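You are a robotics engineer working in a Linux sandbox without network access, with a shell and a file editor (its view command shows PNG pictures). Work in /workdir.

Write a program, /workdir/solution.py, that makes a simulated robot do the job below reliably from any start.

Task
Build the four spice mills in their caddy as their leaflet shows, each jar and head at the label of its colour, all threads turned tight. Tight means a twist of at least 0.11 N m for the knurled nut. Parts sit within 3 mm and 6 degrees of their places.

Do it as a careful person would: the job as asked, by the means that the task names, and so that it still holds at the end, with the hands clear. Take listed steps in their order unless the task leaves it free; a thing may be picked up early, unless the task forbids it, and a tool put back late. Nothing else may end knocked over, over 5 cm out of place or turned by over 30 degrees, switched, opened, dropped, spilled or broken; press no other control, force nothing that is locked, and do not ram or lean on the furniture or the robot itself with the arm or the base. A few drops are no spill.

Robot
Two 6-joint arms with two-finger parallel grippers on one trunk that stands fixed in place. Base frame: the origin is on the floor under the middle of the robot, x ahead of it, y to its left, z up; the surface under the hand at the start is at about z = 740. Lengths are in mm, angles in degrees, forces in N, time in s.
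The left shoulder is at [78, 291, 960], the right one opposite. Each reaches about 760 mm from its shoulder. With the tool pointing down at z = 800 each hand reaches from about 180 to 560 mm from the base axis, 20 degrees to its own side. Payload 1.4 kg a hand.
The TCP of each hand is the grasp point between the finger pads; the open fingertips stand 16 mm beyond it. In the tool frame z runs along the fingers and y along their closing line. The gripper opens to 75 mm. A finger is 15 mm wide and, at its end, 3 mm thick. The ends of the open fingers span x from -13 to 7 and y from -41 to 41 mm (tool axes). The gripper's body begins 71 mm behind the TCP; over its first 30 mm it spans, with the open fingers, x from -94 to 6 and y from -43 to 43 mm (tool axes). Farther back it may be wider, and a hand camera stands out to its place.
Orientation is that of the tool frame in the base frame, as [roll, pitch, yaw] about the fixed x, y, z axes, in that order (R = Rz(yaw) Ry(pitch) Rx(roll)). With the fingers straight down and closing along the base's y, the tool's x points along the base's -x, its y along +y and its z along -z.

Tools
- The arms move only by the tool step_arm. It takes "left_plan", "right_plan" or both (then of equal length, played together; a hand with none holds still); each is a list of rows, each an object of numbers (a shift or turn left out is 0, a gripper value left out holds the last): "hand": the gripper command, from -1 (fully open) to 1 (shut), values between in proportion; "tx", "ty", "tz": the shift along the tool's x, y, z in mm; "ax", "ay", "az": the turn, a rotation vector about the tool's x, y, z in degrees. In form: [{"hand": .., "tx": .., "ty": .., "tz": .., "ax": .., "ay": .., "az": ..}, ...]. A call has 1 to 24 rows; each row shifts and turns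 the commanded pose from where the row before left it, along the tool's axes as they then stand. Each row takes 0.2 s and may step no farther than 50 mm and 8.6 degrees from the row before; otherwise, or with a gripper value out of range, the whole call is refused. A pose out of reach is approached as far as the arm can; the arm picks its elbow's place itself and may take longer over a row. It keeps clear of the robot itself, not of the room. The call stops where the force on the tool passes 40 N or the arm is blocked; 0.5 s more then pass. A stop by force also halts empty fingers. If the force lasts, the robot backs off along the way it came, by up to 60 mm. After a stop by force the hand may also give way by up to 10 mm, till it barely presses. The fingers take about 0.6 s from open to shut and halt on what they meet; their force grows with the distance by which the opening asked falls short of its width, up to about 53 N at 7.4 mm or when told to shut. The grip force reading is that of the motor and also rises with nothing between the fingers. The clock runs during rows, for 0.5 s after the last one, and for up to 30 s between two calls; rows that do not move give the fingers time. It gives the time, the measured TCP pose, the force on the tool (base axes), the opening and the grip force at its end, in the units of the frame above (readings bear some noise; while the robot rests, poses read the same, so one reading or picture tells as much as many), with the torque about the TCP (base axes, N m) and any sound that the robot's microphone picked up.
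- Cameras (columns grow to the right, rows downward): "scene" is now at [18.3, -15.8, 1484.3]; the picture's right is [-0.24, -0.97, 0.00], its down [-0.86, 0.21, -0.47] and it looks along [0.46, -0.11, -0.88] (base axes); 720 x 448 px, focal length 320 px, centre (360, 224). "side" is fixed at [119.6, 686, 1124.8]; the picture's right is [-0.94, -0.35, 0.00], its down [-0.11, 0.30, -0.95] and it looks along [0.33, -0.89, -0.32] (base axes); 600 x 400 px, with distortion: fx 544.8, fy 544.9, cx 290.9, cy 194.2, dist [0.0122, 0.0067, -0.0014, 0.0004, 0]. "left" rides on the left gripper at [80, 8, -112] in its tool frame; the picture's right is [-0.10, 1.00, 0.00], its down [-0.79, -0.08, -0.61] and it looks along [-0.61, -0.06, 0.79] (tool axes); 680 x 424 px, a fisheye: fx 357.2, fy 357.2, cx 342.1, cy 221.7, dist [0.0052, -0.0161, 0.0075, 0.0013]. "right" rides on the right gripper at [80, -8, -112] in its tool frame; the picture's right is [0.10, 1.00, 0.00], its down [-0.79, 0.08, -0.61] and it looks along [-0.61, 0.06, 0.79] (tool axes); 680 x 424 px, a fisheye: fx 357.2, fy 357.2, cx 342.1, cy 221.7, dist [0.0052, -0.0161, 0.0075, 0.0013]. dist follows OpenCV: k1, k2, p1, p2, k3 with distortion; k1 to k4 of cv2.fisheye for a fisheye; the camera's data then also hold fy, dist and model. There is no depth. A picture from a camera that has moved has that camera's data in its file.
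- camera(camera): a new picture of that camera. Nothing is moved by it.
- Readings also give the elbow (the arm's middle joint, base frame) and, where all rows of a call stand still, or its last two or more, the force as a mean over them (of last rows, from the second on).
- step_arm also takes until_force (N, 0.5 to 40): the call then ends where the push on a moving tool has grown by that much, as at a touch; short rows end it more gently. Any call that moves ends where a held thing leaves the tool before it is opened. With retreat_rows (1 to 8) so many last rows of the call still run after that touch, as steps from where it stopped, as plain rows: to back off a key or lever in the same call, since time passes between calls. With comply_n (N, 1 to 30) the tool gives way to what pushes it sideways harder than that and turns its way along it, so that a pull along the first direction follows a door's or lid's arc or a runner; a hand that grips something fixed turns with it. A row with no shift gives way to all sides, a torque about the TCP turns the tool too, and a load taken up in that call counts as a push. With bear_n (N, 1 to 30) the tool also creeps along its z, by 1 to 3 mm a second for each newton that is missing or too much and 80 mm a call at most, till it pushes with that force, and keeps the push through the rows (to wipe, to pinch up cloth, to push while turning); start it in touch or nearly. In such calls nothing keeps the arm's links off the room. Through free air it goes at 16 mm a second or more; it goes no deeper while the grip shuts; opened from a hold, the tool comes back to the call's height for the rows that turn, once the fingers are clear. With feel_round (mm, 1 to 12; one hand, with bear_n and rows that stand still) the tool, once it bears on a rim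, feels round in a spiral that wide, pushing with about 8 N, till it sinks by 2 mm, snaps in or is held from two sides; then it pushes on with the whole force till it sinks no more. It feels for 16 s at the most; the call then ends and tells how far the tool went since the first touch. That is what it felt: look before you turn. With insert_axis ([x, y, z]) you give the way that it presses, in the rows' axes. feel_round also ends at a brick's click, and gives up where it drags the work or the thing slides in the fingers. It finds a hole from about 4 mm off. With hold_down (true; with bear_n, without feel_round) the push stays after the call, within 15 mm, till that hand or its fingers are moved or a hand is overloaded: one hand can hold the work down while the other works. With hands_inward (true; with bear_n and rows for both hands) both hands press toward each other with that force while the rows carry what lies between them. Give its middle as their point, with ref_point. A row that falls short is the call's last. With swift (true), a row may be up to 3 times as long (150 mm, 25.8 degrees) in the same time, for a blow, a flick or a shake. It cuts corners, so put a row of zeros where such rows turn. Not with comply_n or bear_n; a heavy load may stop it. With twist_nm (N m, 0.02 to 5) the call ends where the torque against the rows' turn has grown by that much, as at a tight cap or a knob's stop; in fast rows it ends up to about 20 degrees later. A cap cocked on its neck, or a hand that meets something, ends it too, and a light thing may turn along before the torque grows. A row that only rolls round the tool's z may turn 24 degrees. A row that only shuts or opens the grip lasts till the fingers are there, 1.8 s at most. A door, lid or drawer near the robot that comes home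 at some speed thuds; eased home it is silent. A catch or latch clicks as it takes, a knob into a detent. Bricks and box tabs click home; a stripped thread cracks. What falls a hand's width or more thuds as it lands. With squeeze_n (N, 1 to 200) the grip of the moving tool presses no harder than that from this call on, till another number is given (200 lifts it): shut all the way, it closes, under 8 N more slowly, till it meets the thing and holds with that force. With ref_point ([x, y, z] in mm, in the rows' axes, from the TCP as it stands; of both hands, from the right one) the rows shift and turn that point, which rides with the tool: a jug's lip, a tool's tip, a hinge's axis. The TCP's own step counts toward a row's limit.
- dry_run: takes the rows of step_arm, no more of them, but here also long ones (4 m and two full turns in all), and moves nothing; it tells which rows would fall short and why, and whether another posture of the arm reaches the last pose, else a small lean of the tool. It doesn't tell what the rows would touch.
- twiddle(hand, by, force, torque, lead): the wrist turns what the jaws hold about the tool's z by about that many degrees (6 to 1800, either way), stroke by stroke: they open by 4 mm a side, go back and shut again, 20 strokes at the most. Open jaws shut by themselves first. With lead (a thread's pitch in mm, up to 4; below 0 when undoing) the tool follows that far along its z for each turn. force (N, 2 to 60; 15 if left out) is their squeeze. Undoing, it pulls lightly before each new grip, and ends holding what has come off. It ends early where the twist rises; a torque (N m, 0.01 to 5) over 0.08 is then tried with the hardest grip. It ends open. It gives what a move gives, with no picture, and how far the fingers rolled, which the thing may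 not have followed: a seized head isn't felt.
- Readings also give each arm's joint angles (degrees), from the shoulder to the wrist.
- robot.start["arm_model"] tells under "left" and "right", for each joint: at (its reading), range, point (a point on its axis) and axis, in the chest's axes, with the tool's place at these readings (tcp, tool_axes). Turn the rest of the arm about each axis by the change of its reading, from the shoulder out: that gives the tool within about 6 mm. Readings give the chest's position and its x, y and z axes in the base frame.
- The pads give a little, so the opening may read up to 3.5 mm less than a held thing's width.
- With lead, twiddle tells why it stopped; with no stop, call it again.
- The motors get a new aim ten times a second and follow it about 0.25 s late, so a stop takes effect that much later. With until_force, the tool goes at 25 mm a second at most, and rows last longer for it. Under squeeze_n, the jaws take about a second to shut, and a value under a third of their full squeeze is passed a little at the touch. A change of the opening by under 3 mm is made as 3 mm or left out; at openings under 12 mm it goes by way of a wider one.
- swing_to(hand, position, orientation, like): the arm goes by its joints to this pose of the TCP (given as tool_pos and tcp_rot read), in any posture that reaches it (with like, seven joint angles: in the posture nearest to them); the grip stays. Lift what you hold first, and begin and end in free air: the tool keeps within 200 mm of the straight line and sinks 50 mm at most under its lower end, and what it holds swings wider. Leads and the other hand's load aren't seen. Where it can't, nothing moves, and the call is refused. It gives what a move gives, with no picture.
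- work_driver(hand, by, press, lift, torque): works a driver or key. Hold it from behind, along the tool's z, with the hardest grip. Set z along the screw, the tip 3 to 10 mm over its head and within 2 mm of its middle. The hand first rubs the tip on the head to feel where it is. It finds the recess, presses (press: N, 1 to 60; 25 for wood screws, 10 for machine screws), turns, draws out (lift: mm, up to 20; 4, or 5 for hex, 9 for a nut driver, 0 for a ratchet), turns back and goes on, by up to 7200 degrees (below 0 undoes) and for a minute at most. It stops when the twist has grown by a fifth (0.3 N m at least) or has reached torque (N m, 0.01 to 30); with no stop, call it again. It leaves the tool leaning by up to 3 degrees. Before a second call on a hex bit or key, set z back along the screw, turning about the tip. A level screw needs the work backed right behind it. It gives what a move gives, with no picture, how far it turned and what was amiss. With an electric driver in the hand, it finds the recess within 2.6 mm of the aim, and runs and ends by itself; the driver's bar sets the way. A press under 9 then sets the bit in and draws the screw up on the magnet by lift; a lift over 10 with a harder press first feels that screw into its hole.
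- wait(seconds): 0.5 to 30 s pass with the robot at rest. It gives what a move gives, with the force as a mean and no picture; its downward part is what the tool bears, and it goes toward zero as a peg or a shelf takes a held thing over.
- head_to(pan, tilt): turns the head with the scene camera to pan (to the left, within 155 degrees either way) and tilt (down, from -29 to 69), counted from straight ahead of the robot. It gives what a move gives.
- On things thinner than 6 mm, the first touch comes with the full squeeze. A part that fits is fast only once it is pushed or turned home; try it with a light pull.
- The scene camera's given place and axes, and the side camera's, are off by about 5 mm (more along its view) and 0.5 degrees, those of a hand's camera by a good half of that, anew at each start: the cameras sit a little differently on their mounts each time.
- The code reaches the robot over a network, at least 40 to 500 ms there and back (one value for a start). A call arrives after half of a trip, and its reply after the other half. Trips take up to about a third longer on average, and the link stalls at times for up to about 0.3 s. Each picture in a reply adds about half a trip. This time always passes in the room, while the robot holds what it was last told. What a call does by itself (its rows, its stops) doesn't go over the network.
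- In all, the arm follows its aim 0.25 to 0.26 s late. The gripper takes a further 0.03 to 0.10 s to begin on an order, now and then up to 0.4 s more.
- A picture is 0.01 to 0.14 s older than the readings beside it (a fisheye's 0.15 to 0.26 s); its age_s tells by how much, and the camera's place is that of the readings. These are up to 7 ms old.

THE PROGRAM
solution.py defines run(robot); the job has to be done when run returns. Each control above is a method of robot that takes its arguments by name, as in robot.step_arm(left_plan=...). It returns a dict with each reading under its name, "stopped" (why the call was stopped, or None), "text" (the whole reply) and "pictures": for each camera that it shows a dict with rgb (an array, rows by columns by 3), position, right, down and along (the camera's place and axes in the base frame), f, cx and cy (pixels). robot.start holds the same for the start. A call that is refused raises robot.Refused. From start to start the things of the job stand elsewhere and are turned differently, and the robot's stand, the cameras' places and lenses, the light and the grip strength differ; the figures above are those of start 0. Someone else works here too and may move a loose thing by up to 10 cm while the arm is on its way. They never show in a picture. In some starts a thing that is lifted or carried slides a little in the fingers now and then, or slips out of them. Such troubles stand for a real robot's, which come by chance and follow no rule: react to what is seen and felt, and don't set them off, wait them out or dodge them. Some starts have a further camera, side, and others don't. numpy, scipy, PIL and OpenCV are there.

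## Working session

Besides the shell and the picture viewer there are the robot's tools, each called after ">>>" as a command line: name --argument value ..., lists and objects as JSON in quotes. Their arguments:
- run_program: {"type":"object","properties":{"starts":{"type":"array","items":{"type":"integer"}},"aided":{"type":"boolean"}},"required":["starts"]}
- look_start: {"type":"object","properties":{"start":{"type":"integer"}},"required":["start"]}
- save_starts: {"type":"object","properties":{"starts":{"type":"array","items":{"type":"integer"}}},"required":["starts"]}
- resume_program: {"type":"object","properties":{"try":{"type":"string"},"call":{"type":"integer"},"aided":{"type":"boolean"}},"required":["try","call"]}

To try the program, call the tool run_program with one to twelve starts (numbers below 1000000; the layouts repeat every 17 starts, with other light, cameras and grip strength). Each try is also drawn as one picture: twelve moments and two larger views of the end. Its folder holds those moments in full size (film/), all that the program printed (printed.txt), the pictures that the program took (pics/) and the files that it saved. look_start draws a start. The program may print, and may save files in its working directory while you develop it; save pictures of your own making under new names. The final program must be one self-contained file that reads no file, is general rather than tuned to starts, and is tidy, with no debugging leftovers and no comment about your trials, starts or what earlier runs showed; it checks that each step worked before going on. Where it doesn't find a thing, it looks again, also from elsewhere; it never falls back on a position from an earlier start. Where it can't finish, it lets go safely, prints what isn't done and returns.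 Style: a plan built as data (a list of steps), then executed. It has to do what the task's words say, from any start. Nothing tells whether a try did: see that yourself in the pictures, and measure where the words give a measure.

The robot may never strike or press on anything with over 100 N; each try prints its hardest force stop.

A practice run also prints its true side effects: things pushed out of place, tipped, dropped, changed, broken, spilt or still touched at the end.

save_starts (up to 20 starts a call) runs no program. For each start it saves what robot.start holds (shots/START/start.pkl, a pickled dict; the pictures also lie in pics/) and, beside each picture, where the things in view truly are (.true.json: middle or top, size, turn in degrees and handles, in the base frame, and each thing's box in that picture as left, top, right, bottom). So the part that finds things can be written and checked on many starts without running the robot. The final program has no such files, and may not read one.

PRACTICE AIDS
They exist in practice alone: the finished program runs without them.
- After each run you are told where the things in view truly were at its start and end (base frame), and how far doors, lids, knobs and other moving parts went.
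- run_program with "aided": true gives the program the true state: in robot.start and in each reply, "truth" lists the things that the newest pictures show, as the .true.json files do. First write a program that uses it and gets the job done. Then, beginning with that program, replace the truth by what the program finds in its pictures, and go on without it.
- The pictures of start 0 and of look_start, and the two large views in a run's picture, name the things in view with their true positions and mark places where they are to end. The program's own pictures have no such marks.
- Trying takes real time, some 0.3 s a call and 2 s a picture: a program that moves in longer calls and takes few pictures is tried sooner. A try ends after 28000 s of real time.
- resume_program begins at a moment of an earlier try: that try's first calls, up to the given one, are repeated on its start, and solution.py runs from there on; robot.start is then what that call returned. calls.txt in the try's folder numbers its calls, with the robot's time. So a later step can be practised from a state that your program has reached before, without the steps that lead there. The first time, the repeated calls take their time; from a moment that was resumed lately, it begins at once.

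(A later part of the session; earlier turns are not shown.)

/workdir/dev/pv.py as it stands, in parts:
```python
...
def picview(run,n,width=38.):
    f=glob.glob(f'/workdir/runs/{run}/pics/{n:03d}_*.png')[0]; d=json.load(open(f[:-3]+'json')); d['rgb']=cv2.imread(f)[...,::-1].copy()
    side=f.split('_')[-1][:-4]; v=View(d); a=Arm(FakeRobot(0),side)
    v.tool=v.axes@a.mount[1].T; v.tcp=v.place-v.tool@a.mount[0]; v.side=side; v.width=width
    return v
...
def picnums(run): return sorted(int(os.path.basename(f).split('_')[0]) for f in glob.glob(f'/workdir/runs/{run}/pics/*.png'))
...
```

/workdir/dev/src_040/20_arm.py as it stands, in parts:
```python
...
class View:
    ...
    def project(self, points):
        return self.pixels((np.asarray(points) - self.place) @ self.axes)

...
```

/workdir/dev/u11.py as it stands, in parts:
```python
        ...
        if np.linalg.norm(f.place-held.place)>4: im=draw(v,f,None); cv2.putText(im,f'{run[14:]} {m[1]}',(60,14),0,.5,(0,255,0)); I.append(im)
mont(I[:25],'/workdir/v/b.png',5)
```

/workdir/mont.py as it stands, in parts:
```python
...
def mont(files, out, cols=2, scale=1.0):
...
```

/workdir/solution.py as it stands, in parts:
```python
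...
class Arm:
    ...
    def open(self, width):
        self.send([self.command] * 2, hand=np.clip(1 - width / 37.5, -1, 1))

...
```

>>> run_program --starts '[73,74,75,76,77,78,79,80,81,82,83,84]'

```text
start 73: the program ran to its end; ended at 2235 s after 1160 calls; force stops 0; side effects: none; picture: runs/040_start73/film.png
truly, at the start (base frame, mm): sea salt mill jar middle [338.0, 115.0, 800.0], turned -8.0 degrees; grinding ring middle [542.0, -146.0, 748.0], turned 88.0 degrees; grinding cone middle [404.0, 175.0, 753.0], turned -75.0 degrees; blue mill head middle [518.0, -461.0, 755.0], turned -143.0 degrees; pink salt mill jar middle [416.0, 61.0, 800.0], turned -125.0 degrees; grinding ring middle [323.0, -277.0, 748.0], turned 119.0 degrees; grinding cone middle [508.0, 135.0, 753.0], turned 52.0 degrees; red mill head middle [339.0, -346.0, 755.0], turned 79.0 degrees; pepper mill jar middle [604.0, 136.0, 800.0], turned 154.0 degrees; grinding ring middle [524.0, 53.0, 748.0], turned -142.0 degrees; grinding cone middle [376.0, -180.0, 753.0], turned -20.0 degrees; black mill head middle [281.0, -476.0, 755.0], turned -32.0 degrees; dill seed mill jar middle [313.0, 33.0, 800.0], turned -94.0 degrees; grinding ring middle [590.0, -470.0, 748.0], turned 131.0 degrees; grinding cone middle [282.0, 127.0, 753.0], turned 100.0 degrees; green mill head middle [408.0, -415.0, 755.0], turned -88.0 degrees
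truly, at the end (base frame, mm): sea salt mill jar middle [475.0, -60.0, 812.0], turned -92.0 degrees; grinding ring middle [475.0, -216.0, 845.0], turned 90.0 degrees; grinding cone middle [475.0, -294.0, 850.0], turned -127.0 degrees; blue mill head middle [475.0, -61.0, 850.0], turned -95.0 degrees; pink salt mill jar middle [475.0, -138.0, 812.0], turned 178.0 degrees; grinding ring middle [476.0, -138.0, 845.0], turned 120.0 degrees; grinding cone middle [475.0, -60.0, 850.0], turned 26.0 degrees; red mill head middle [475.0, -138.0, 850.0], turned 107.0 degrees; pepper mill jar middle [475.0, -216.0, 812.0], turned 88.0 degrees; grinding ring middle [475.0, -60.0, 845.0], turned -158.0 degrees; grinding cone middle [475.0, -138.0, 850.0], turned -21.0 degrees; black mill head middle [475.0, -216.0, 850.0], turned -55.0 degrees; dill seed mill jar middle [475.0, -294.0, 812.0], turned 178.0 degrees; grinding ring middle [475.0, -294.0, 845.0], turned 132.0 degrees; grinding cone middle [474.0, -216.0, 850.0], turned 42.0 degrees; green mill head middle [475.0, -294.0, 850.0], turned -68.0 degrees
mount: the fingers do not get down to the ring
The green mill's nut is tight at 0.28 N m.
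The red mill's nut is tight at 0.27 N m.
The blue mill's nut is tight at 0.20 N m.
The black mill's nut is tight at 0.26 N m.
All four mills are built and their nuts are tight.

start 74: the program ran to its end; ended at 2645 s after 1258 calls; force stops 0; side effects: none; picture: runs/040_start74/film.png
truly, at the start (base frame, mm): sea salt mill jar middle [311.0, 209.0, 800.0], turned 124.0 degrees; grinding ring middle [456.0, 251.0, 748.0], turned -163.0 degrees; grinding cone middle [542.0, 172.0, 753.0], turned -147.0 degrees; blue mill head middle [525.0, -304.0, 755.0], turned -18.0 degrees; pink salt mill jar middle [408.0, 130.0, 800.0], turned -127.0 degrees; grinding ring middle [475.0, 154.0, 748.0], turned -168.0 degrees; grinding cone middle [430.0, 196.0, 753.0], turned 84.0 degrees; red mill head middle [308.0, -178.0, 755.0], turned 156.0 degrees; pepper mill jar middle [544.0, 258.0, 800.0], turned -154.0 degrees; grinding ring middle [351.0, -99.0, 748.0], turned -115.0 degrees; grinding cone middle [386.0, 4.0, 753.0], turned -25.0 degrees; black mill head middle [331.0, -333.0, 755.0], turned 43.0 degrees; dill seed mill jar middle [317.0, 110.0, 800.0], turned 171.0 degrees; grinding ring middle [296.0, -13.0, 748.0], turned -160.0 degrees; grinding cone middle [271.0, -247.0, 753.0], turned 43.0 degrees; green mill head middle [431.0, -286.0, 755.0], turned -75.0 degrees
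truly, at the end (base frame, mm): sea salt mill jar middle [475.0, 40.0, 812.0], turned 178.0 degrees; grinding cone middle [475.0, -38.0, 850.0], turned -171.0 degrees; blue mill head middle [475.0, 40.0, 850.0], turned 20.0 degrees; pink salt mill jar middle [475.0, -38.0, 812.0], turned 178.0 degrees; grinding ring middle [475.0, 40.0, 845.0], turned -178.0 degrees; red mill head middle [475.0, -38.0, 850.0], turned 153.0 degrees; pepper mill jar middle [475.0, -116.0, 812.0], turned 88.0 degrees; grinding ring middle [475.0, -194.0, 845.0], turned -139.0 degrees; grinding cone middle [475.0, -194.0, 850.0], turned -44.0 degrees; black mill head middle [476.0, -116.0, 850.0], turned 69.0 degrees; dill seed mill jar middle [475.0, -194.0, 812.0], turned 88.0 degrees; grinding ring middle [476.0, -116.0, 845.0], turned 158.0 degrees; grinding cone middle [475.0, -115.0, 850.0], turned -16.0 degrees; green mill head middle [475.0, -194.0, 850.0], turned -64.0 degrees; knurled nut middle [475.0, -38.0, 872.0], turned 178.0 degrees; knurled nut middle [475.0, -116.0, 872.0], turned -100.0 degrees
The black mill's nut is tight at 0.31 N m.
tighten: the right arm was stopped: stopped in row 7 (right hand): the held thing left the tool; the commanded pose is now the measured one
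The red mill's nut is tight at 0.23 N m.
The green mill's nut is tight at 0.27 N m.
The blue mill's nut is tight at 0.27 N m.
All four mills are built and their nuts are tight.

start 75: the program ran to its end; ended at 2353 s after 1159 calls; force stops 0; side effects: none; picture: runs/040_start75/film.png
truly, at the start (base frame, mm): sea salt mill jar middle [295.0, 196.0, 800.0], turned -137.0 degrees; grinding ring middle [377.0, -160.0, 748.0], turned -5.0 degrees; grinding cone middle [530.0, 168.0, 753.0], turned 139.0 degrees; blue mill head middle [613.0, -415.0, 755.0], turned -100.0 degrees; pink salt mill jar middle [528.0, 102.0, 800.0], turned -168.0 degrees; grinding ring middle [459.0, 102.0, 748.0], turned 60.0 degrees; grinding cone middle [290.0, -177.0, 753.0], turned -180.0 degrees; red mill head middle [276.0, -357.0, 755.0], turned -8.0 degrees; pepper mill jar middle [635.0, 143.0, 800.0], turned -9.0 degrees; grinding ring middle [338.0, -305.0, 748.0], turned -172.0 degrees; grinding cone middle [541.0, -134.0, 753.0], turned 103.0 degrees; black mill head middle [320.0, -437.0, 755.0], turned 112.0 degrees; dill seed mill jar middle [369.0, 103.0, 800.0], turned 120.0 degrees; grinding ring middle [380.0, -253.0, 748.0], turned 93.0 degrees; grinding cone middle [306.0, -236.0, 753.0], turned 22.0 degrees; green mill head middle [436.0, -352.0, 755.0], turned -50.0 degrees
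truly, at the end (base frame, mm): sea salt mill jar middle [475.0, -10.0, 812.0], turned -92.0 degrees; grinding ring middle [475.0, -88.0, 845.0], turned 23.0 degrees; grinding cone middle [475.0, -10.0, 850.0], turned 128.0 degrees; blue mill head middle [475.0, -10.0, 850.0], turned -58.0 degrees; pink salt mill jar middle [475.0, -88.0, 812.0], turned 178.0 degrees; grinding ring middle [475.0, -10.0, 845.0], turned 68.0 degrees; grinding cone middle [475.0, -89.0, 850.0], turned 165.0 degrees; red mill head middle [476.0, -88.0, 850.0], turned 124.0 degrees; pepper mill jar middle [475.0, -166.0, 812.0], turned -92.0 degrees; grinding ring middle [475.0, -166.0, 845.0], turned -155.0 degrees; grinding cone middle [475.0, -244.0, 850.0], turned 107.0 degrees; black mill head middle [475.0, -166.0, 850.0], turned 128.0 degrees; dill seed mill jar middle [475.0, -244.0, 812.0], turned 88.0 degrees; grinding ring middle [475.0, -244.0, 845.0], turned 100.0 degrees; grinding cone middle [475.0, -166.0, 850.0], turned 7.0 degrees; green mill head middle [475.0, -244.0, 850.0], turned -39.0 degrees
mount: the black head is not where it was
The green mill's nut is tight at 0.28 N m.
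The red mill's nut is tight at 0.27 N m.
The black mill's nut is tight at 0.27 N m.
tighten: the fingers did not get hold of the nut
The blue mill's nut is tight at 0.23 N m.
All four mills are built and their nuts are tight.

start 76: the program ran to its end; ended at 2639 s after 1132 calls; force stops 0; side effects: none; picture: runs/040_start76/film.png
truly, at the start (base frame, mm): sea salt mill jar middle [302.0, 111.0, 800.0], turned -84.0 degrees; grinding ring middle [321.0, 217.0, 748.0], turned 81.0 degrees; grinding cone middle [431.0, 180.0, 753.0], turned -174.0 degrees; blue mill head middle [480.0, -359.0, 755.0], turned 22.0 degrees; pink salt mill jar middle [446.0, 123.0, 800.0], turned -99.0 degrees; grinding ring middle [248.0, 211.0, 748.0], turned 30.0 degrees; grinding cone middle [327.0, -343.0, 753.0], turned -36.0 degrees; red mill head middle [285.0, -292.0, 755.0], turned -90.0 degrees; pepper mill jar middle [503.0, 203.0, 800.0], turned -77.0 degrees; grinding ring middle [249.0, -150.0, 748.0], turned 178.0 degrees; grinding cone middle [488.0, 38.0, 753.0], turned 105.0 degrees; black mill head middle [256.0, -358.0, 755.0], turned 100.0 degrees; dill seed mill jar middle [294.0, 38.0, 800.0], turned -2.0 degrees; grinding ring middle [320.0, -172.0, 748.0], turned -85.0 degrees; grinding cone middle [293.0, -31.0, 753.0], turned 115.0 degrees; green mill head middle [348.0, -282.0, 755.0], turned 10.0 degrees
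truly, at the end (base frame, mm): sea salt mill jar middle [425.0, 40.0, 812.0], turned -92.0 degrees; grinding cone middle [424.0, 40.0, 850.0], turned 163.0 degrees; blue mill head middle [424.0, 41.0, 850.0], turned 74.0 degrees; pink salt mill jar middle [425.0, -38.0, 812.0], turned -92.0 degrees; grinding ring middle [424.0, -194.0, 845.0], turned -30.0 degrees; grinding cone middle [424.0, -38.0, 850.0], turned -12.0 degrees; red mill head middle [425.0, -38.0, 850.0], turned -89.0 degrees; pepper mill jar middle [425.0, -116.0, 812.0], turned -92.0 degrees; grinding ring middle [425.0, -38.0, 845.0], turned -166.0 degrees; grinding cone middle [425.0, -117.0, 850.0], turned 42.0 degrees; black mill head middle [425.0, -116.0, 850.0], turned -171.0 degrees; dill seed mill jar middle [425.0, -194.0, 812.0], turned -92.0 degrees; grinding ring middle [425.0, -116.0, 845.0], turned -93.0 degrees; grinding cone middle [425.0, -194.0, 850.0], turned 76.0 degrees; green mill head middle [425.0, -194.0, 850.0], turned 22.0 degrees; knurled nut middle [425.0, 40.0, 872.0], turned -142.0 degrees
The red mill's nut is tight at 0.20 N m.
The green mill's nut is tight at 0.18 N m.
The blue mill's nut is tight at 0.22 N m.
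The black mill's nut is tight at 0.26 N m.
All four mills are built and their nuts are tight.

start 77: the program ran to its end; ended at 2365 s after 1212 calls; force stops 0; side effects: none; picture: runs/040_start77/film.png
truly, at the start (base frame, mm): sea salt mill jar middle [399.0, 97.0, 800.0], turned -145.0 degrees; grinding ring middle [365.0, -60.0, 748.0], turned -170.0 degrees; grinding cone middle [287.0, -223.0, 753.0], turned 40.0 degrees; blue mill head middle [562.0, -541.0, 755.0], turned -62.0 degrees; pink salt mill jar middle [475.0, -20.0, 800.0], turned -97.0 degrees; grinding ring middle [380.0, -196.0, 748.0], turned 63.0 degrees; grinding cone middle [298.0, -177.0, 753.0], turned -104.0 degrees; red mill head middle [372.0, -340.0, 755.0], turned -45.0 degrees; pepper mill jar middle [539.0, 73.0, 800.0], turned -33.0 degrees; grinding ring middle [367.0, -257.0, 748.0], turned -99.0 degrees; grinding cone middle [618.0, 35.0, 753.0], turned -105.0 degrees; black mill head middle [346.0, -513.0, 755.0], turned -65.0 degrees; dill seed mill jar middle [303.0, 20.0, 800.0], turned -172.0 degrees; grinding ring middle [305.0, -288.0, 748.0], turned 17.0 degrees; grinding cone middle [390.0, -149.0, 753.0], turned 168.0 degrees; green mill head middle [419.0, -455.0, 755.0], turned -88.0 degrees
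truly, at the end (base frame, mm): sea salt mill jar middle [475.0, -110.0, 812.0], turned 178.0 degrees; grinding ring middle [475.0, -266.0, 845.0], turned 159.0 degrees; grinding cone middle [476.0, -344.0, 850.0], turned -13.0 degrees; blue mill head middle [475.0, -110.0, 850.0], turned 2.0 degrees; pink salt mill jar middle [475.0, -188.0, 812.0], turned -92.0 degrees; grinding ring middle [475.0, -188.0, 845.0], turned 52.0 degrees; grinding cone middle [475.0, -266.0, 850.0], turned -130.0 degrees; red mill head middle [475.0, -188.0, 850.0], turned -32.0 degrees; pepper mill jar middle [475.0, -266.0, 812.0], turned -92.0 degrees; grinding ring middle [475.0, -344.0, 845.0], turned -103.0 degrees; grinding cone middle [476.0, -110.0, 850.0], turned -93.0 degrees; black mill head middle [475.0, -266.0, 850.0], turned -30.0 degrees; dill seed mill jar middle [475.0, -344.0, 812.0], turned 178.0 degrees; grinding ring middle [476.0, -110.0, 845.0], turned 14.0 degrees; grinding cone middle [475.0, -188.0, 850.0], turned 149.0 degrees; green mill head middle [476.0, -344.0, 850.0], turned -79.0 degrees
The green mill's nut is tight at 0.22 N m.
The blue mill's nut is tight at 0.23 N m.
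mount: the right arm was stopped: stopped in row 9 (right hand): the held thing left the tool; the commanded pose is now the measured one
The red mill's nut is tight at 0.30 N m.
mount: the right arm was stopped: stopped in row 1 (right hand): the held thing left the tool; the commanded pose is now the measured one
The black mill's nut is tight at 0.23 N m.
All four mills are built and their nuts are tight.

start 78: the program ran to its end; ended at 2770 s after 1486 calls; force stops 0; side effects: none; picture: runs/040_start78/film.png
truly, at the start (base frame, mm): sea salt mill jar middle [445.0, 122.0, 800.0], turned 48.0 degrees; grinding ring middle [624.0, 152.0, 748.0], turned -141.0 degrees; grinding cone middle [626.0, 85.0, 753.0], turned -112.0 degrees; blue mill head middle [603.0, -496.0, 755.0], turned 45.0 degrees; pink salt mill jar middle [510.0, 37.0, 800.0], turned 169.0 degrees; grinding ring middle [377.0, -416.0, 748.0], turned 161.0 degrees; grinding cone middle [473.0, -130.0, 753.0], turned 145.0 degrees; red mill head middle [457.0, -411.0, 755.0], turned -92.0 degrees; pepper mill jar middle [710.0, 101.0, 800.0], turned -134.0 degrees; grinding ring middle [608.0, -425.0, 748.0], turned 130.0 degrees; grinding cone middle [412.0, -315.0, 753.0], turned 127.0 degrees; black mill head middle [417.0, -486.0, 755.0], turned 25.0 degrees; dill seed mill jar middle [408.0, 25.0, 800.0], turned 22.0 degrees; grinding ring middle [469.0, -333.0, 748.0], turned -61.0 degrees; grinding cone middle [473.0, -193.0, 753.0], turned 128.0 degrees; green mill head middle [539.0, -390.0, 755.0], turned -90.0 degrees
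truly, at the end (base frame, mm): sea salt mill jar middle [575.0, -60.0, 812.0], turned -2.0 degrees; grinding ring middle [575.0, -60.0, 845.0], turned -166.0 degrees; grinding cone middle [574.0, -60.0, 850.0], turned -128.0 degrees; blue mill head middle [575.0, -60.0, 850.0], turned 158.0 degrees; pink salt mill jar middle [575.0, -138.0, 812.0], turned 88.0 degrees; grinding ring middle [575.0, -216.0, 845.0], turned -171.0 degrees; grinding cone middle [575.0, -138.0, 850.0], turned 136.0 degrees; red mill head middle [575.0, -138.0, 850.0], turned -35.0 degrees; pepper mill jar middle [575.0, -216.0, 812.0], turned 178.0 degrees; grinding ring middle [575.0, -138.0, 845.0], turned 153.0 degrees; grinding cone middle [575.0, -217.0, 850.0], turned 129.0 degrees; black mill head middle [575.0, -216.0, 850.0], turned 91.0 degrees; dill seed mill jar middle [575.0, -294.0, 812.0], turned -2.0 degrees; grinding ring middle [575.0, -294.0, 845.0], turned -59.0 degrees; grinding cone middle [575.0, -294.0, 850.0], turned 111.0 degrees; green mill head middle [575.0, -294.0, 850.0], turned -109.0 degrees
The green mill's nut is tight at 0.29 N m.
The black mill's nut is tight at 0.32 N m.
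The red mill's nut is tight at 0.25 N m.
The blue mill's nut is tight at 0.24 N m.
All four mills are built and their nuts are tight.

start 79: the program ran to its end; ended at 2657 s after 1393 calls; force stops 0; side effects: none; picture: runs/040_start79/film.png
truly, at the start (base frame, mm): sea salt mill jar middle [417.0, 250.0, 800.0], turned -106.0 degrees; grinding ring middle [507.0, 172.0, 748.0], turned -180.0 degrees; grinding cone middle [432.0, -100.0, 753.0], turned -2.0 degrees; blue mill head middle [526.0, -367.0, 755.0], turned -168.0 degrees; pink salt mill jar middle [439.0, 170.0, 800.0], turned -112.0 degrees; grinding ring middle [369.0, -128.0, 748.0], turned 107.0 degrees; grinding cone middle [362.0, 184.0, 753.0], turned -93.0 degrees; red mill head middle [421.0, -297.0, 755.0], turned -142.0 degrees; pepper mill jar middle [517.0, 249.0, 800.0], turned -6.0 degrees; grinding ring middle [314.0, -275.0, 748.0], turned -132.0 degrees; grinding cone middle [316.0, -32.0, 753.0], turned 11.0 degrees; black mill head middle [419.0, -383.0, 755.0], turned -161.0 degrees; dill seed mill jar middle [369.0, 66.0, 800.0], turned -137.0 degrees; grinding ring middle [364.0, -27.0, 748.0], turned -125.0 degrees; grinding cone middle [593.0, -108.0, 753.0], turned 126.0 degrees; green mill head middle [523.0, -290.0, 755.0], turned 162.0 degrees
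truly, at the end (base frame, mm): sea salt mill jar middle [525.0, 40.0, 812.0], turned -92.0 degrees; grinding ring middle [525.0, 40.0, 845.0], turned 148.0 degrees; grinding cone middle [525.0, -38.0, 850.0], turned 7.0 degrees; blue mill head middle [524.0, 40.0, 850.0], turned -103.0 degrees; pink salt mill jar middle [525.0, -38.0, 812.0], turned 178.0 degrees; grinding ring middle [524.0, -38.0, 845.0], turned 84.0 degrees; grinding cone middle [525.0, 41.0, 850.0], turned -104.0 degrees; red mill head middle [525.0, -38.0, 850.0], turned -81.0 degrees; pepper mill jar middle [525.0, -116.0, 812.0], turned -92.0 degrees; grinding ring middle [525.0, -194.0, 845.0], turned -120.0 degrees; grinding cone middle [525.0, -195.0, 850.0], turned 14.0 degrees; black mill head middle [525.0, -117.0, 850.0], turned -112.0 degrees; dill seed mill jar middle [525.0, -194.0, 812.0], turned 178.0 degrees; grinding ring middle [525.0, -116.0, 845.0], turned -134.0 degrees; grinding cone middle [525.0, -117.0, 850.0], turned 138.0 degrees; green mill head middle [525.0, -194.0, 850.0], turned 175.0 degrees
The green mill's nut is tight at 0.21 N m.
tighten: the right arm was stopped: stopped in row 3 (right hand): the held thing left the tool; the commanded pose is now the measured one
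The black mill's nut is tight at 0.30 N m.
The red mill's nut is tight at 0.32 N m.
The blue mill's nut is tight at 0.43 N m.
All four mills are built and their nuts are tight.

start 80: the program ran to its end; ended at 2680 s after 1322 calls; force stops 0; side effects: none; picture: runs/040_start80/film.png
truly, at the start (base frame, mm): sea salt mill jar middle [305.0, 87.0, 800.0], turned 48.0 degrees; grinding ring middle [377.0, -95.0, 748.0], turned 147.0 degrees; grinding cone middle [442.0, 90.0, 753.0], turned 20.0 degrees; blue mill head middle [541.0, -514.0, 755.0], turned 88.0 degrees; pink salt mill jar middle [514.0, -23.0, 800.0], turned 91.0 degrees; grinding ring middle [371.0, -163.0, 748.0], turned -93.0 degrees; grinding cone middle [544.0, 33.0, 753.0], turned -47.0 degrees; red mill head middle [313.0, -439.0, 755.0], turned 3.0 degrees; pepper mill jar middle [599.0, 63.0, 800.0], turned 80.0 degrees; grinding ring middle [424.0, -532.0, 748.0], turned -31.0 degrees; grinding cone middle [337.0, -26.0, 753.0], turned 45.0 degrees; black mill head middle [335.0, -528.0, 755.0], turned 6.0 degrees; dill seed mill jar middle [441.0, 5.0, 800.0], turned 8.0 degrees; grinding ring middle [323.0, -271.0, 748.0], turned 170.0 degrees; grinding cone middle [528.0, -459.0, 753.0], turned -152.0 degrees; green mill head middle [452.0, -455.0, 755.0], turned -23.0 degrees
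truly, at the end (base frame, mm): sea salt mill jar middle [475.0, -110.0, 812.0], turned -2.0 degrees; grinding ring middle [474.0, -344.0, 845.0], turned 79.0 degrees; grinding cone middle [475.0, -188.0, 850.0], turned -14.0 degrees; blue mill head middle [476.0, -110.0, 850.0], turned 121.0 degrees; pink salt mill jar middle [475.0, -188.0, 812.0], turned -2.0 degrees; grinding ring middle [475.0, -266.0, 845.0], turned -127.0 degrees; grinding cone middle [474.0, -344.0, 850.0], turned -79.0 degrees; red mill head middle [475.0, -188.0, 850.0], turned 46.0 degrees; pepper mill jar middle [475.0, -266.0, 812.0], turned -2.0 degrees; grinding ring middle [475.0, -188.0, 845.0], turned 19.0 degrees; grinding cone middle [475.0, -266.0, 850.0], turned -3.0 degrees; black mill head middle [475.0, -266.0, 850.0], turned 43.0 degrees; dill seed mill jar middle [475.0, -344.0, 812.0], turned -2.0 degrees; grinding ring middle [475.0, -110.0, 845.0], turned -178.0 degrees; grinding cone middle [475.0, -110.0, 850.0], turned -93.0 degrees; green mill head middle [475.0, -344.0, 850.0], turned -10.0 degrees
mount: the right arm was stopped: stopped in row 7 (right hand): the held thing left the tool; the commanded pose is now the measured one
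mount: the left arm was stopped: stopped in row 7 (left hand): the held thing left the tool; the commanded pose is now the measured one
mount: the right arm was stopped: stopped in row 6 (right hand): the held thing left the tool; the commanded pose is now the measured one
The green mill's nut is tight at 0.29 N m.
The blue mill's nut is tight at 0.22 N m.
tighten: the fingers did not get hold of the nut
The red mill's nut is tight at 0.33 N m.
The black mill's nut is tight at 0.25 N m.
All four mills are built and their nuts are tight.

start 81: the program ran to its end; ended at 2466 s after 1202 calls; force stops 0; side effects: none; picture: runs/040_start81/film.png
truly, at the start (base frame, mm): sea salt mill jar middle [327.0, 194.0, 800.0], turned -111.0 degrees; grinding ring middle [632.0, 241.0, 748.0], turned -9.0 degrees; grinding cone middle [540.0, -82.0, 753.0], turned 27.0 degrees; blue mill head middle [564.0, -415.0, 755.0], turned -89.0 degrees; pink salt mill jar middle [445.0, 77.0, 800.0], turned -57.0 degrees; grinding ring middle [294.0, 62.0, 748.0], turned 54.0 degrees; grinding cone middle [453.0, 199.0, 753.0], turned -161.0 degrees; red mill head middle [317.0, -276.0, 755.0], turned -171.0 degrees; pepper mill jar middle [484.0, 147.0, 800.0], turned -1.0 degrees; grinding ring middle [338.0, -181.0, 748.0], turned -62.0 degrees; grinding cone middle [352.0, 11.0, 753.0], turned -97.0 degrees; black mill head middle [323.0, -357.0, 755.0], turned -65.0 degrees; dill seed mill jar middle [365.0, 102.0, 800.0], turned -80.0 degrees; grinding ring middle [442.0, -412.0, 748.0], turned 104.0 degrees; grinding cone middle [355.0, -95.0, 753.0], turned -143.0 degrees; green mill head middle [413.0, -344.0, 755.0], turned 58.0 degrees
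truly, at the end (base frame, mm): sea salt mill jar middle [475.0, -10.0, 812.0], turned -92.0 degrees; grinding ring middle [475.0, -10.0, 845.0], turned -42.0 degrees; grinding cone middle [475.0, -166.0, 850.0], turned 39.0 degrees; blue mill head middle [475.0, -10.0, 850.0], turned -33.0 degrees; pink salt mill jar middle [475.0, -88.0, 812.0], turned -92.0 degrees; grinding ring middle [475.0, -88.0, 845.0], turned 21.0 degrees; grinding cone middle [475.0, -10.0, 850.0], turned 176.0 degrees; red mill head middle [475.0, -88.0, 850.0], turned -161.0 degrees; pepper mill jar middle [475.0, -166.0, 812.0], turned -92.0 degrees; grinding ring middle [474.0, -244.0, 845.0], turned -77.0 degrees; grinding cone middle [474.0, -244.0, 850.0], turned -135.0 degrees; black mill head middle [475.0, -166.0, 850.0], turned -39.0 degrees; dill seed mill jar middle [475.0, -244.0, 812.0], turned -92.0 degrees; grinding ring middle [475.0, -166.0, 845.0], turned 131.0 degrees; grinding cone middle [475.0, -88.0, 850.0], turned -154.0 degrees; green mill head middle [475.0, -244.0, 850.0], turned 67.0 degrees
The black mill's nut is tight at 0.21 N m.
The green mill's nut is tight at 0.20 N m.
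The red mill's nut is tight at 0.24 N m.
tighten: the right arm was stopped: stopped in row 4 (right hand): the held thing left the tool; the commanded pose is now the measured one
The blue mill's nut is tight at 0.21 N m.
All four mills are built and their nuts are tight.

start 82: the program ran to its end; ended at 2432 s after 1251 calls; force stops 0; side effects: none; picture: runs/040_start82/film.png
truly, at the start (base frame, mm): sea salt mill jar middle [320.0, 226.0, 800.0], turned -96.0 degrees; grinding ring middle [505.0, 207.0, 748.0], turned 92.0 degrees; grinding cone middle [280.0, 125.0, 753.0], turned -161.0 degrees; blue mill head middle [516.0, -405.0, 755.0], turned -70.0 degrees; pink salt mill jar middle [440.0, 166.0, 800.0], turned -14.0 degrees; grinding ring middle [295.0, 19.0, 748.0], turned 4.0 degrees; grinding cone middle [433.0, 228.0, 753.0], turned 175.0 degrees; red mill head middle [348.0, -222.0, 755.0], turned 12.0 degrees; pepper mill jar middle [632.0, 222.0, 800.0], turned -57.0 degrees; grinding ring middle [319.0, -38.0, 748.0], turned -80.0 degrees; grinding cone middle [523.0, -313.0, 753.0], turned 99.0 degrees; black mill head middle [362.0, -393.0, 755.0], turned 2.0 degrees; dill seed mill jar middle [351.0, 150.0, 800.0], turned -79.0 degrees; grinding ring middle [340.0, -138.0, 748.0], turned -99.0 degrees; grinding cone middle [541.0, -243.0, 753.0], turned -30.0 degrees; green mill head middle [435.0, -289.0, 755.0], turned -75.0 degrees
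truly, at the end (base frame, mm): sea salt mill jar middle [475.0, 40.0, 812.0], turned -92.0 degrees; grinding ring middle [475.0, 40.0, 845.0], turned 78.0 degrees; grinding cone middle [475.0, -116.0, 850.0], turned 170.0 degrees; blue mill head middle [475.0, 40.0, 850.0], turned 50.0 degrees; pink salt mill jar middle [475.0, -38.0, 812.0], turned -2.0 degrees; grinding ring middle [476.0, -38.0, 845.0], turned -21.0 degrees; grinding cone middle [474.0, 40.0, 850.0], turned 147.0 degrees; red mill head middle [475.0, -38.0, 850.0], turned 33.0 degrees; pepper mill jar middle [475.0, -116.0, 812.0], turned -92.0 degrees; grinding ring middle [475.0, -116.0, 845.0], turned -104.0 degrees; grinding cone middle [475.0, -194.0, 850.0], turned 129.0 degrees; black mill head middle [475.0, -116.0, 850.0], turned 73.0 degrees; dill seed mill jar middle [475.0, -194.0, 812.0], turned 178.0 degrees; grinding ring middle [475.0, -194.0, 845.0], turned -117.0 degrees; grinding cone middle [475.0, -38.0, 850.0], turned 6.0 degrees; green mill head middle [475.0, -194.0, 850.0], turned -63.0 degrees
The green mill's nut is tight at 0.30 N m.
The black mill's nut is tight at 0.38 N m.
The red mill's nut is tight at 0.25 N m.
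The blue mill's nut is tight at 0.28 N m.
All four mills are built and their nuts are tight.

start 83: the program ran to its end; ended at 2927 s after 1586 calls; force stops 0; side effects: none; picture: runs/040_start83/film.png
truly, at the start (base frame, mm): sea salt mill jar middle [397.0, 169.0, 800.0], turned 98.0 degrees; grinding ring middle [478.0, -117.0, 748.0], turned -130.0 degrees; grinding cone middle [390.0, 7.0, 753.0], turned 38.0 degrees; blue mill head middle [734.0, -407.0, 755.0], turned -47.0 degrees; pink salt mill jar middle [508.0, 85.0, 800.0], turned -102.0 degrees; grinding ring middle [612.0, -328.0, 748.0], turned 115.0 degrees; grinding cone middle [518.0, 148.0, 753.0], turned -170.0 degrees; red mill head middle [431.0, -306.0, 755.0], turned -91.0 degrees; pepper mill jar middle [605.0, 121.0, 800.0], turned -6.0 degrees; grinding ring middle [388.0, -157.0, 748.0], turned -120.0 degrees; grinding cone middle [560.0, 222.0, 753.0], turned 10.0 degrees; black mill head middle [423.0, -413.0, 755.0], turned -111.0 degrees; dill seed mill jar middle [411.0, 72.0, 800.0], turned 77.0 degrees; grinding ring middle [478.0, -222.0, 748.0], turned -117.0 degrees; grinding cone middle [607.0, 61.0, 753.0], turned -26.0 degrees; green mill head middle [582.0, -401.0, 755.0], turned -115.0 degrees
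truly, at the end (base frame, mm): sea salt mill jar middle [575.0, -10.0, 812.0], turned -2.0 degrees; grinding ring middle [575.0, -10.0, 845.0], turned -128.0 degrees; grinding cone middle [575.0, -243.0, 850.0], turned -3.0 degrees; blue mill head middle [574.0, -10.0, 850.0], turned 91.0 degrees; pink salt mill jar middle [575.0, -88.0, 812.0], turned 178.0 degrees; grinding ring middle [574.0, -166.0, 845.0], turned 127.0 degrees; red mill head middle [575.0, -88.0, 850.0], turned -45.0 degrees; pepper mill jar middle [575.0, -166.0, 812.0], turned -92.0 degrees; grinding ring middle [575.0, -88.0, 845.0], turned -123.0 degrees; grinding cone middle [575.0, -10.0, 850.0], turned -17.0 degrees; black mill head middle [574.0, -166.0, 850.0], turned -18.0 degrees; dill seed mill jar middle [575.0, -244.0, 812.0], turned -2.0 degrees; grinding ring middle [575.0, -243.0, 845.0], turned -115.0 degrees; grinding cone middle [575.0, -88.0, 850.0], turned -78.0 degrees; green mill head middle [575.0, -243.0, 850.0], turned -80.0 degrees; knurled nut middle [575.0, -166.0, 872.0], turned -10.0 degrees
tighten: the right arm was stopped: stopped in row 6 (right hand): the held thing left the tool; the commanded pose is now the measured one
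The green mill's nut is tight at 0.30 N m.
tighten: the right arm was stopped: stopped in row 2 (right hand): the held thing left the tool; the commanded pose is now the measured one
The black mill's nut is tight at 0.37 N m.
The red mill's nut is tight at 0.26 N m.
The blue mill's nut is tight at 0.29 N m.
All four mills are built and their nuts are tight.

start 84: the program ran to its end; ended at 3376 s after 1462 calls; force stops 0; side effects: none; picture: runs/040_start84/film.png
truly, at the start (base frame, mm): sea salt mill jar middle [400.0, 209.0, 800.0], turned -140.0 degrees; grinding ring middle [357.0, 42.0, 748.0], turned -113.0 degrees; grinding cone middle [357.0, 148.0, 753.0], turned -116.0 degrees; blue mill head middle [577.0, -423.0, 755.0], turned 72.0 degrees; pink salt mill jar middle [509.0, 140.0, 800.0], turned -106.0 degrees; grinding ring middle [441.0, -113.0, 748.0], turned -86.0 degrees; grinding cone middle [337.0, -179.0, 753.0], turned 172.0 degrees; red mill head middle [381.0, -346.0, 755.0], turned -39.0 degrees; pepper mill jar middle [488.0, 214.0, 800.0], turned -10.0 degrees; grinding ring middle [376.0, -100.0, 748.0], turned -96.0 degrees; grinding cone middle [387.0, -155.0, 753.0], turned -21.0 degrees; black mill head middle [361.0, -428.0, 755.0], turned -136.0 degrees; dill seed mill jar middle [418.0, 117.0, 800.0], turned -121.0 degrees; grinding ring middle [425.0, -270.0, 748.0], turned 57.0 degrees; grinding cone middle [340.0, -257.0, 753.0], turned -99.0 degrees; green mill head middle [477.0, -340.0, 755.0], turned -91.0 degrees
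truly, at the end (base frame, mm): sea salt mill jar middle [525.0, -10.0, 812.0], turned -92.0 degrees; grinding ring middle [525.0, -244.0, 845.0], turned -159.0 degrees; grinding cone middle [525.0, -89.0, 850.0], turned -144.0 degrees; blue mill head middle [524.0, -9.0, 850.0], turned 154.0 degrees; pink salt mill jar middle [525.0, -88.0, 812.0], turned 178.0 degrees; grinding ring middle [524.0, -10.0, 845.0], turned -90.0 degrees; grinding cone middle [525.0, -10.0, 850.0], turned 158.0 degrees; red mill head middle [525.0, -88.0, 850.0], turned -21.0 degrees; pepper mill jar middle [525.0, -166.0, 812.0], turned -2.0 degrees; grinding ring middle [525.0, -166.0, 845.0], turned -99.0 degrees; grinding cone middle [524.0, -166.0, 850.0], turned -28.0 degrees; black mill head middle [525.0, -166.0, 850.0], turned -106.0 degrees; dill seed mill jar middle [525.0, -244.0, 812.0], turned 178.0 degrees; grinding ring middle [524.0, -88.0, 845.0], turned 70.0 degrees; grinding cone middle [525.0, -244.0, 850.0], turned -102.0 degrees; green mill head middle [525.0, -244.0, 850.0], turned -79.0 degrees
mount: the nut is not where it was
mount: the right arm was stopped: stopped in row 7 (right hand): the held thing left the tool; the commanded pose is now the measured one
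The green mill's nut is tight at 0.25 N m.
The black mill's nut is tight at 0.21 N m.
The red mill's nut is tight at 0.28 N m.
The blue mill's nut is tight at 0.31 N m.
All four mills are built and their nuts are tight.
```

```bash
cd /workdir; cmp solution.py dev/final_040.py && echo "solution.py = final_040"; ls runs/040_start73 runs/040_start73/film; python -c "
from PIL import Image
print(Image.open('runs/040_start73/film.png').size)
import glob
for f in sorted(glob.glob('runs/040_start73/film/*'))[-4:]:
    try: print(f, Image.open(f).size)
    except Exception as e: print(f, e)
"; cat dev/pm.py
```

```text
solution.py = final_040
runs/040_start73:
calls.txt
film
film.png
pics
printed.txt
solution.py

runs/040_start73/film:
00_0s.png
01_58s.png
02_101s.png
03_206s.png
04_363s.png
05_560s.png
06_773s.png
07_1057s.png
08_1305s.png
09_1606s.png
10_1881s.png
11_2235s.png
(1280, 1000)
runs/040_start73/film/08_1305s.png (640, 400)
runs/040_start73/film/09_1606s.png (640, 400)
runs/040_start73/film/10_1881s.png (640, 400)
runs/040_start73/film/11_2235s.png (640, 400)
# pm.py RUN_startS first last [cols scale] : montage of the program's pictures, turned upright
import sys,glob,cv2,json,numpy as np
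sys.path.insert(0,'/workdir'); from mont import mont
I=[]
for f in sorted(glob.glob(f'/workdir/runs/{sys.argv[1]}/pics/*.png'),key=lambda f:int(f.split('/')[-1].split('_')[0])):
    n=int(f.split('/')[-1].split('_')[0])
    if int(sys.argv[2])<=n<=int(sys.argv[3]):
        im=cv2.imread(f)[::-1,::-1][:340,130:550].copy(); im=(255*(im/255.)**.7).astype(np.uint8); d=json.load(open(f[:-3]+'json'))
        cv2.putText(im,f"{f.split('/')[-1][:-4]} {np.round(d['position']).astype(int).tolist()}",(3,16),0,.55,(0,255,0),2); I.append(im)
mont(I,'/workdir/v/a.png',int(sys.argv[4]) if len(sys.argv)>4 else 4,float(sys.argv[5]) if len(sys.argv)>5 else .75)
```

View /workdir/runs/040_start83/film.png

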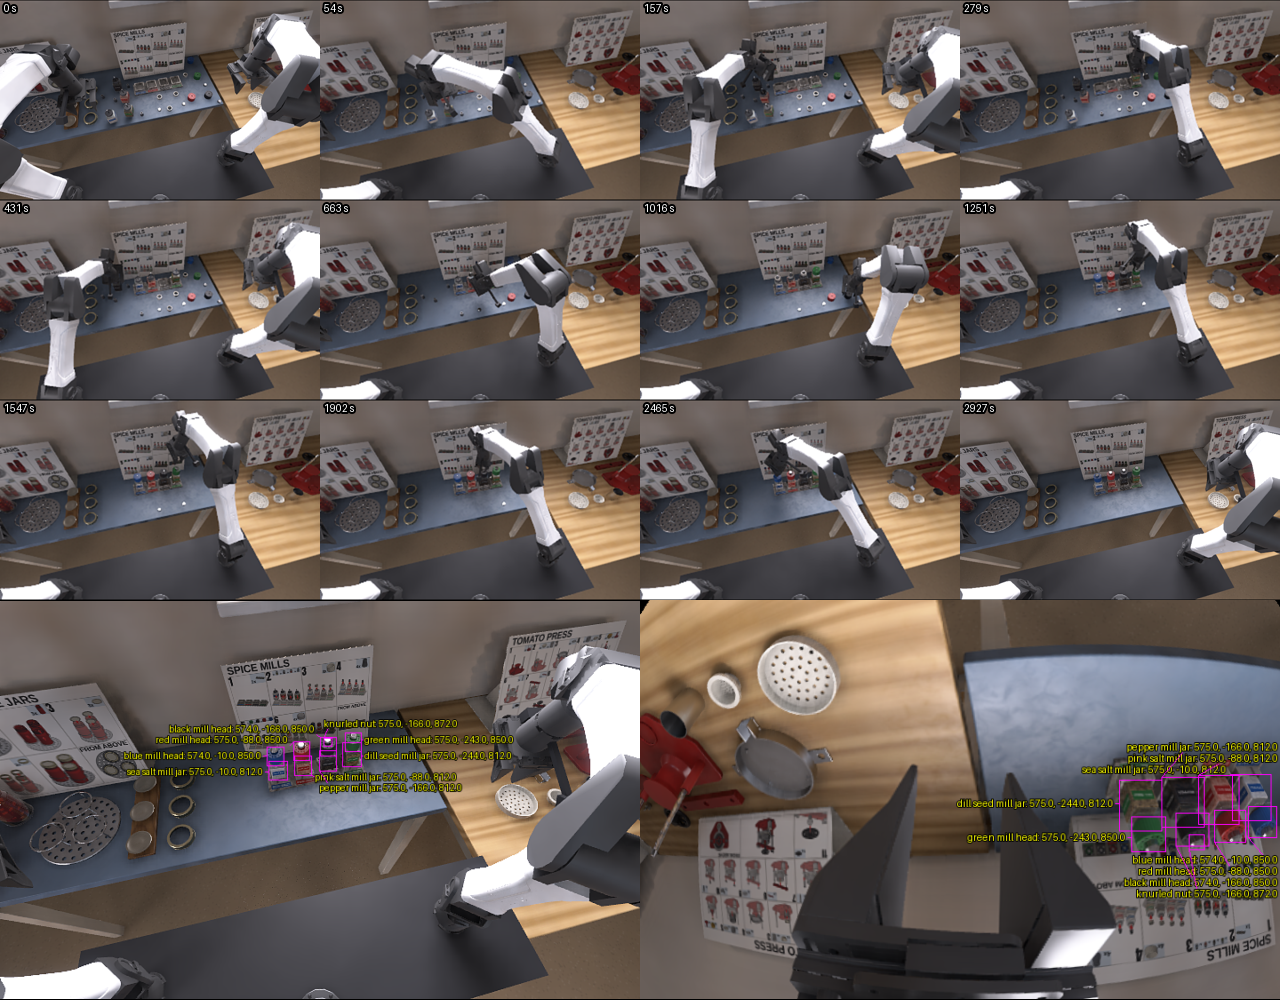

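```bash
cd /workdir/dev; cat > endv.py <<'EOF'
# endv.py RUN : end frame of each try, and the last close view of each mill's nut
from pv import *
import sys
E=[];N=[]
for d in sorted(glob.glob(f'/workdir/runs/{sys.argv[1]}_start*')):
    run=os.path.basename(d); im=cv2.imread(sorted(glob.glob(d+'/film/*.png'))[-1])
    cv2.putText(im,run[4:],(3,18),0,.6,(0,255,0),2); E.append(im)
    P=[p for p in picnums(run) if p>0]; V=[picview(run,p) for p in P[-170:]]
    low=[v for v in V if 850<v.tcp[2]<900]; groups=[]
    for v in low:
        if groups and abs(groups[-1][-1].tcp[1]-v.tcp[1])<35: groups[-1].append(v)
        else: groups.append([v])
    for g in [g for g in groups if len(g)>4][-4:]:
        v=g[-1]; c=v.project(v.tcp+v.tool@[-1,0,14]).astype(int)
        im=v.rgb[c[1]-75:c[1]+55,c[0]-65:c[0]+65][::-1,::-1,::-1]; im=cv2.resize((255*(im/255.)**.7).astype(np.uint8),(210,210),interpolation=cv2.INTER_CUBIC)
        cv2.putText(im,run[9:],(3,14),0,.5,(0,255,0),1); N.append(im)
mont(E,'/workdir/v/a.png',3); mont(N,'/workdir/v/b.png',8); print(len(N))
EOF
python endv.py 040; for s in 74 79 81 83; do grep -n -i "left the tool" ../runs/040_start$s/calls.txt | head; done; head -3 ../runs/040_start74/calls.txt
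```

```text
48
1 0.9 s swing_to
2 4.5 s step_arm
3 5.5 s swing_to
```

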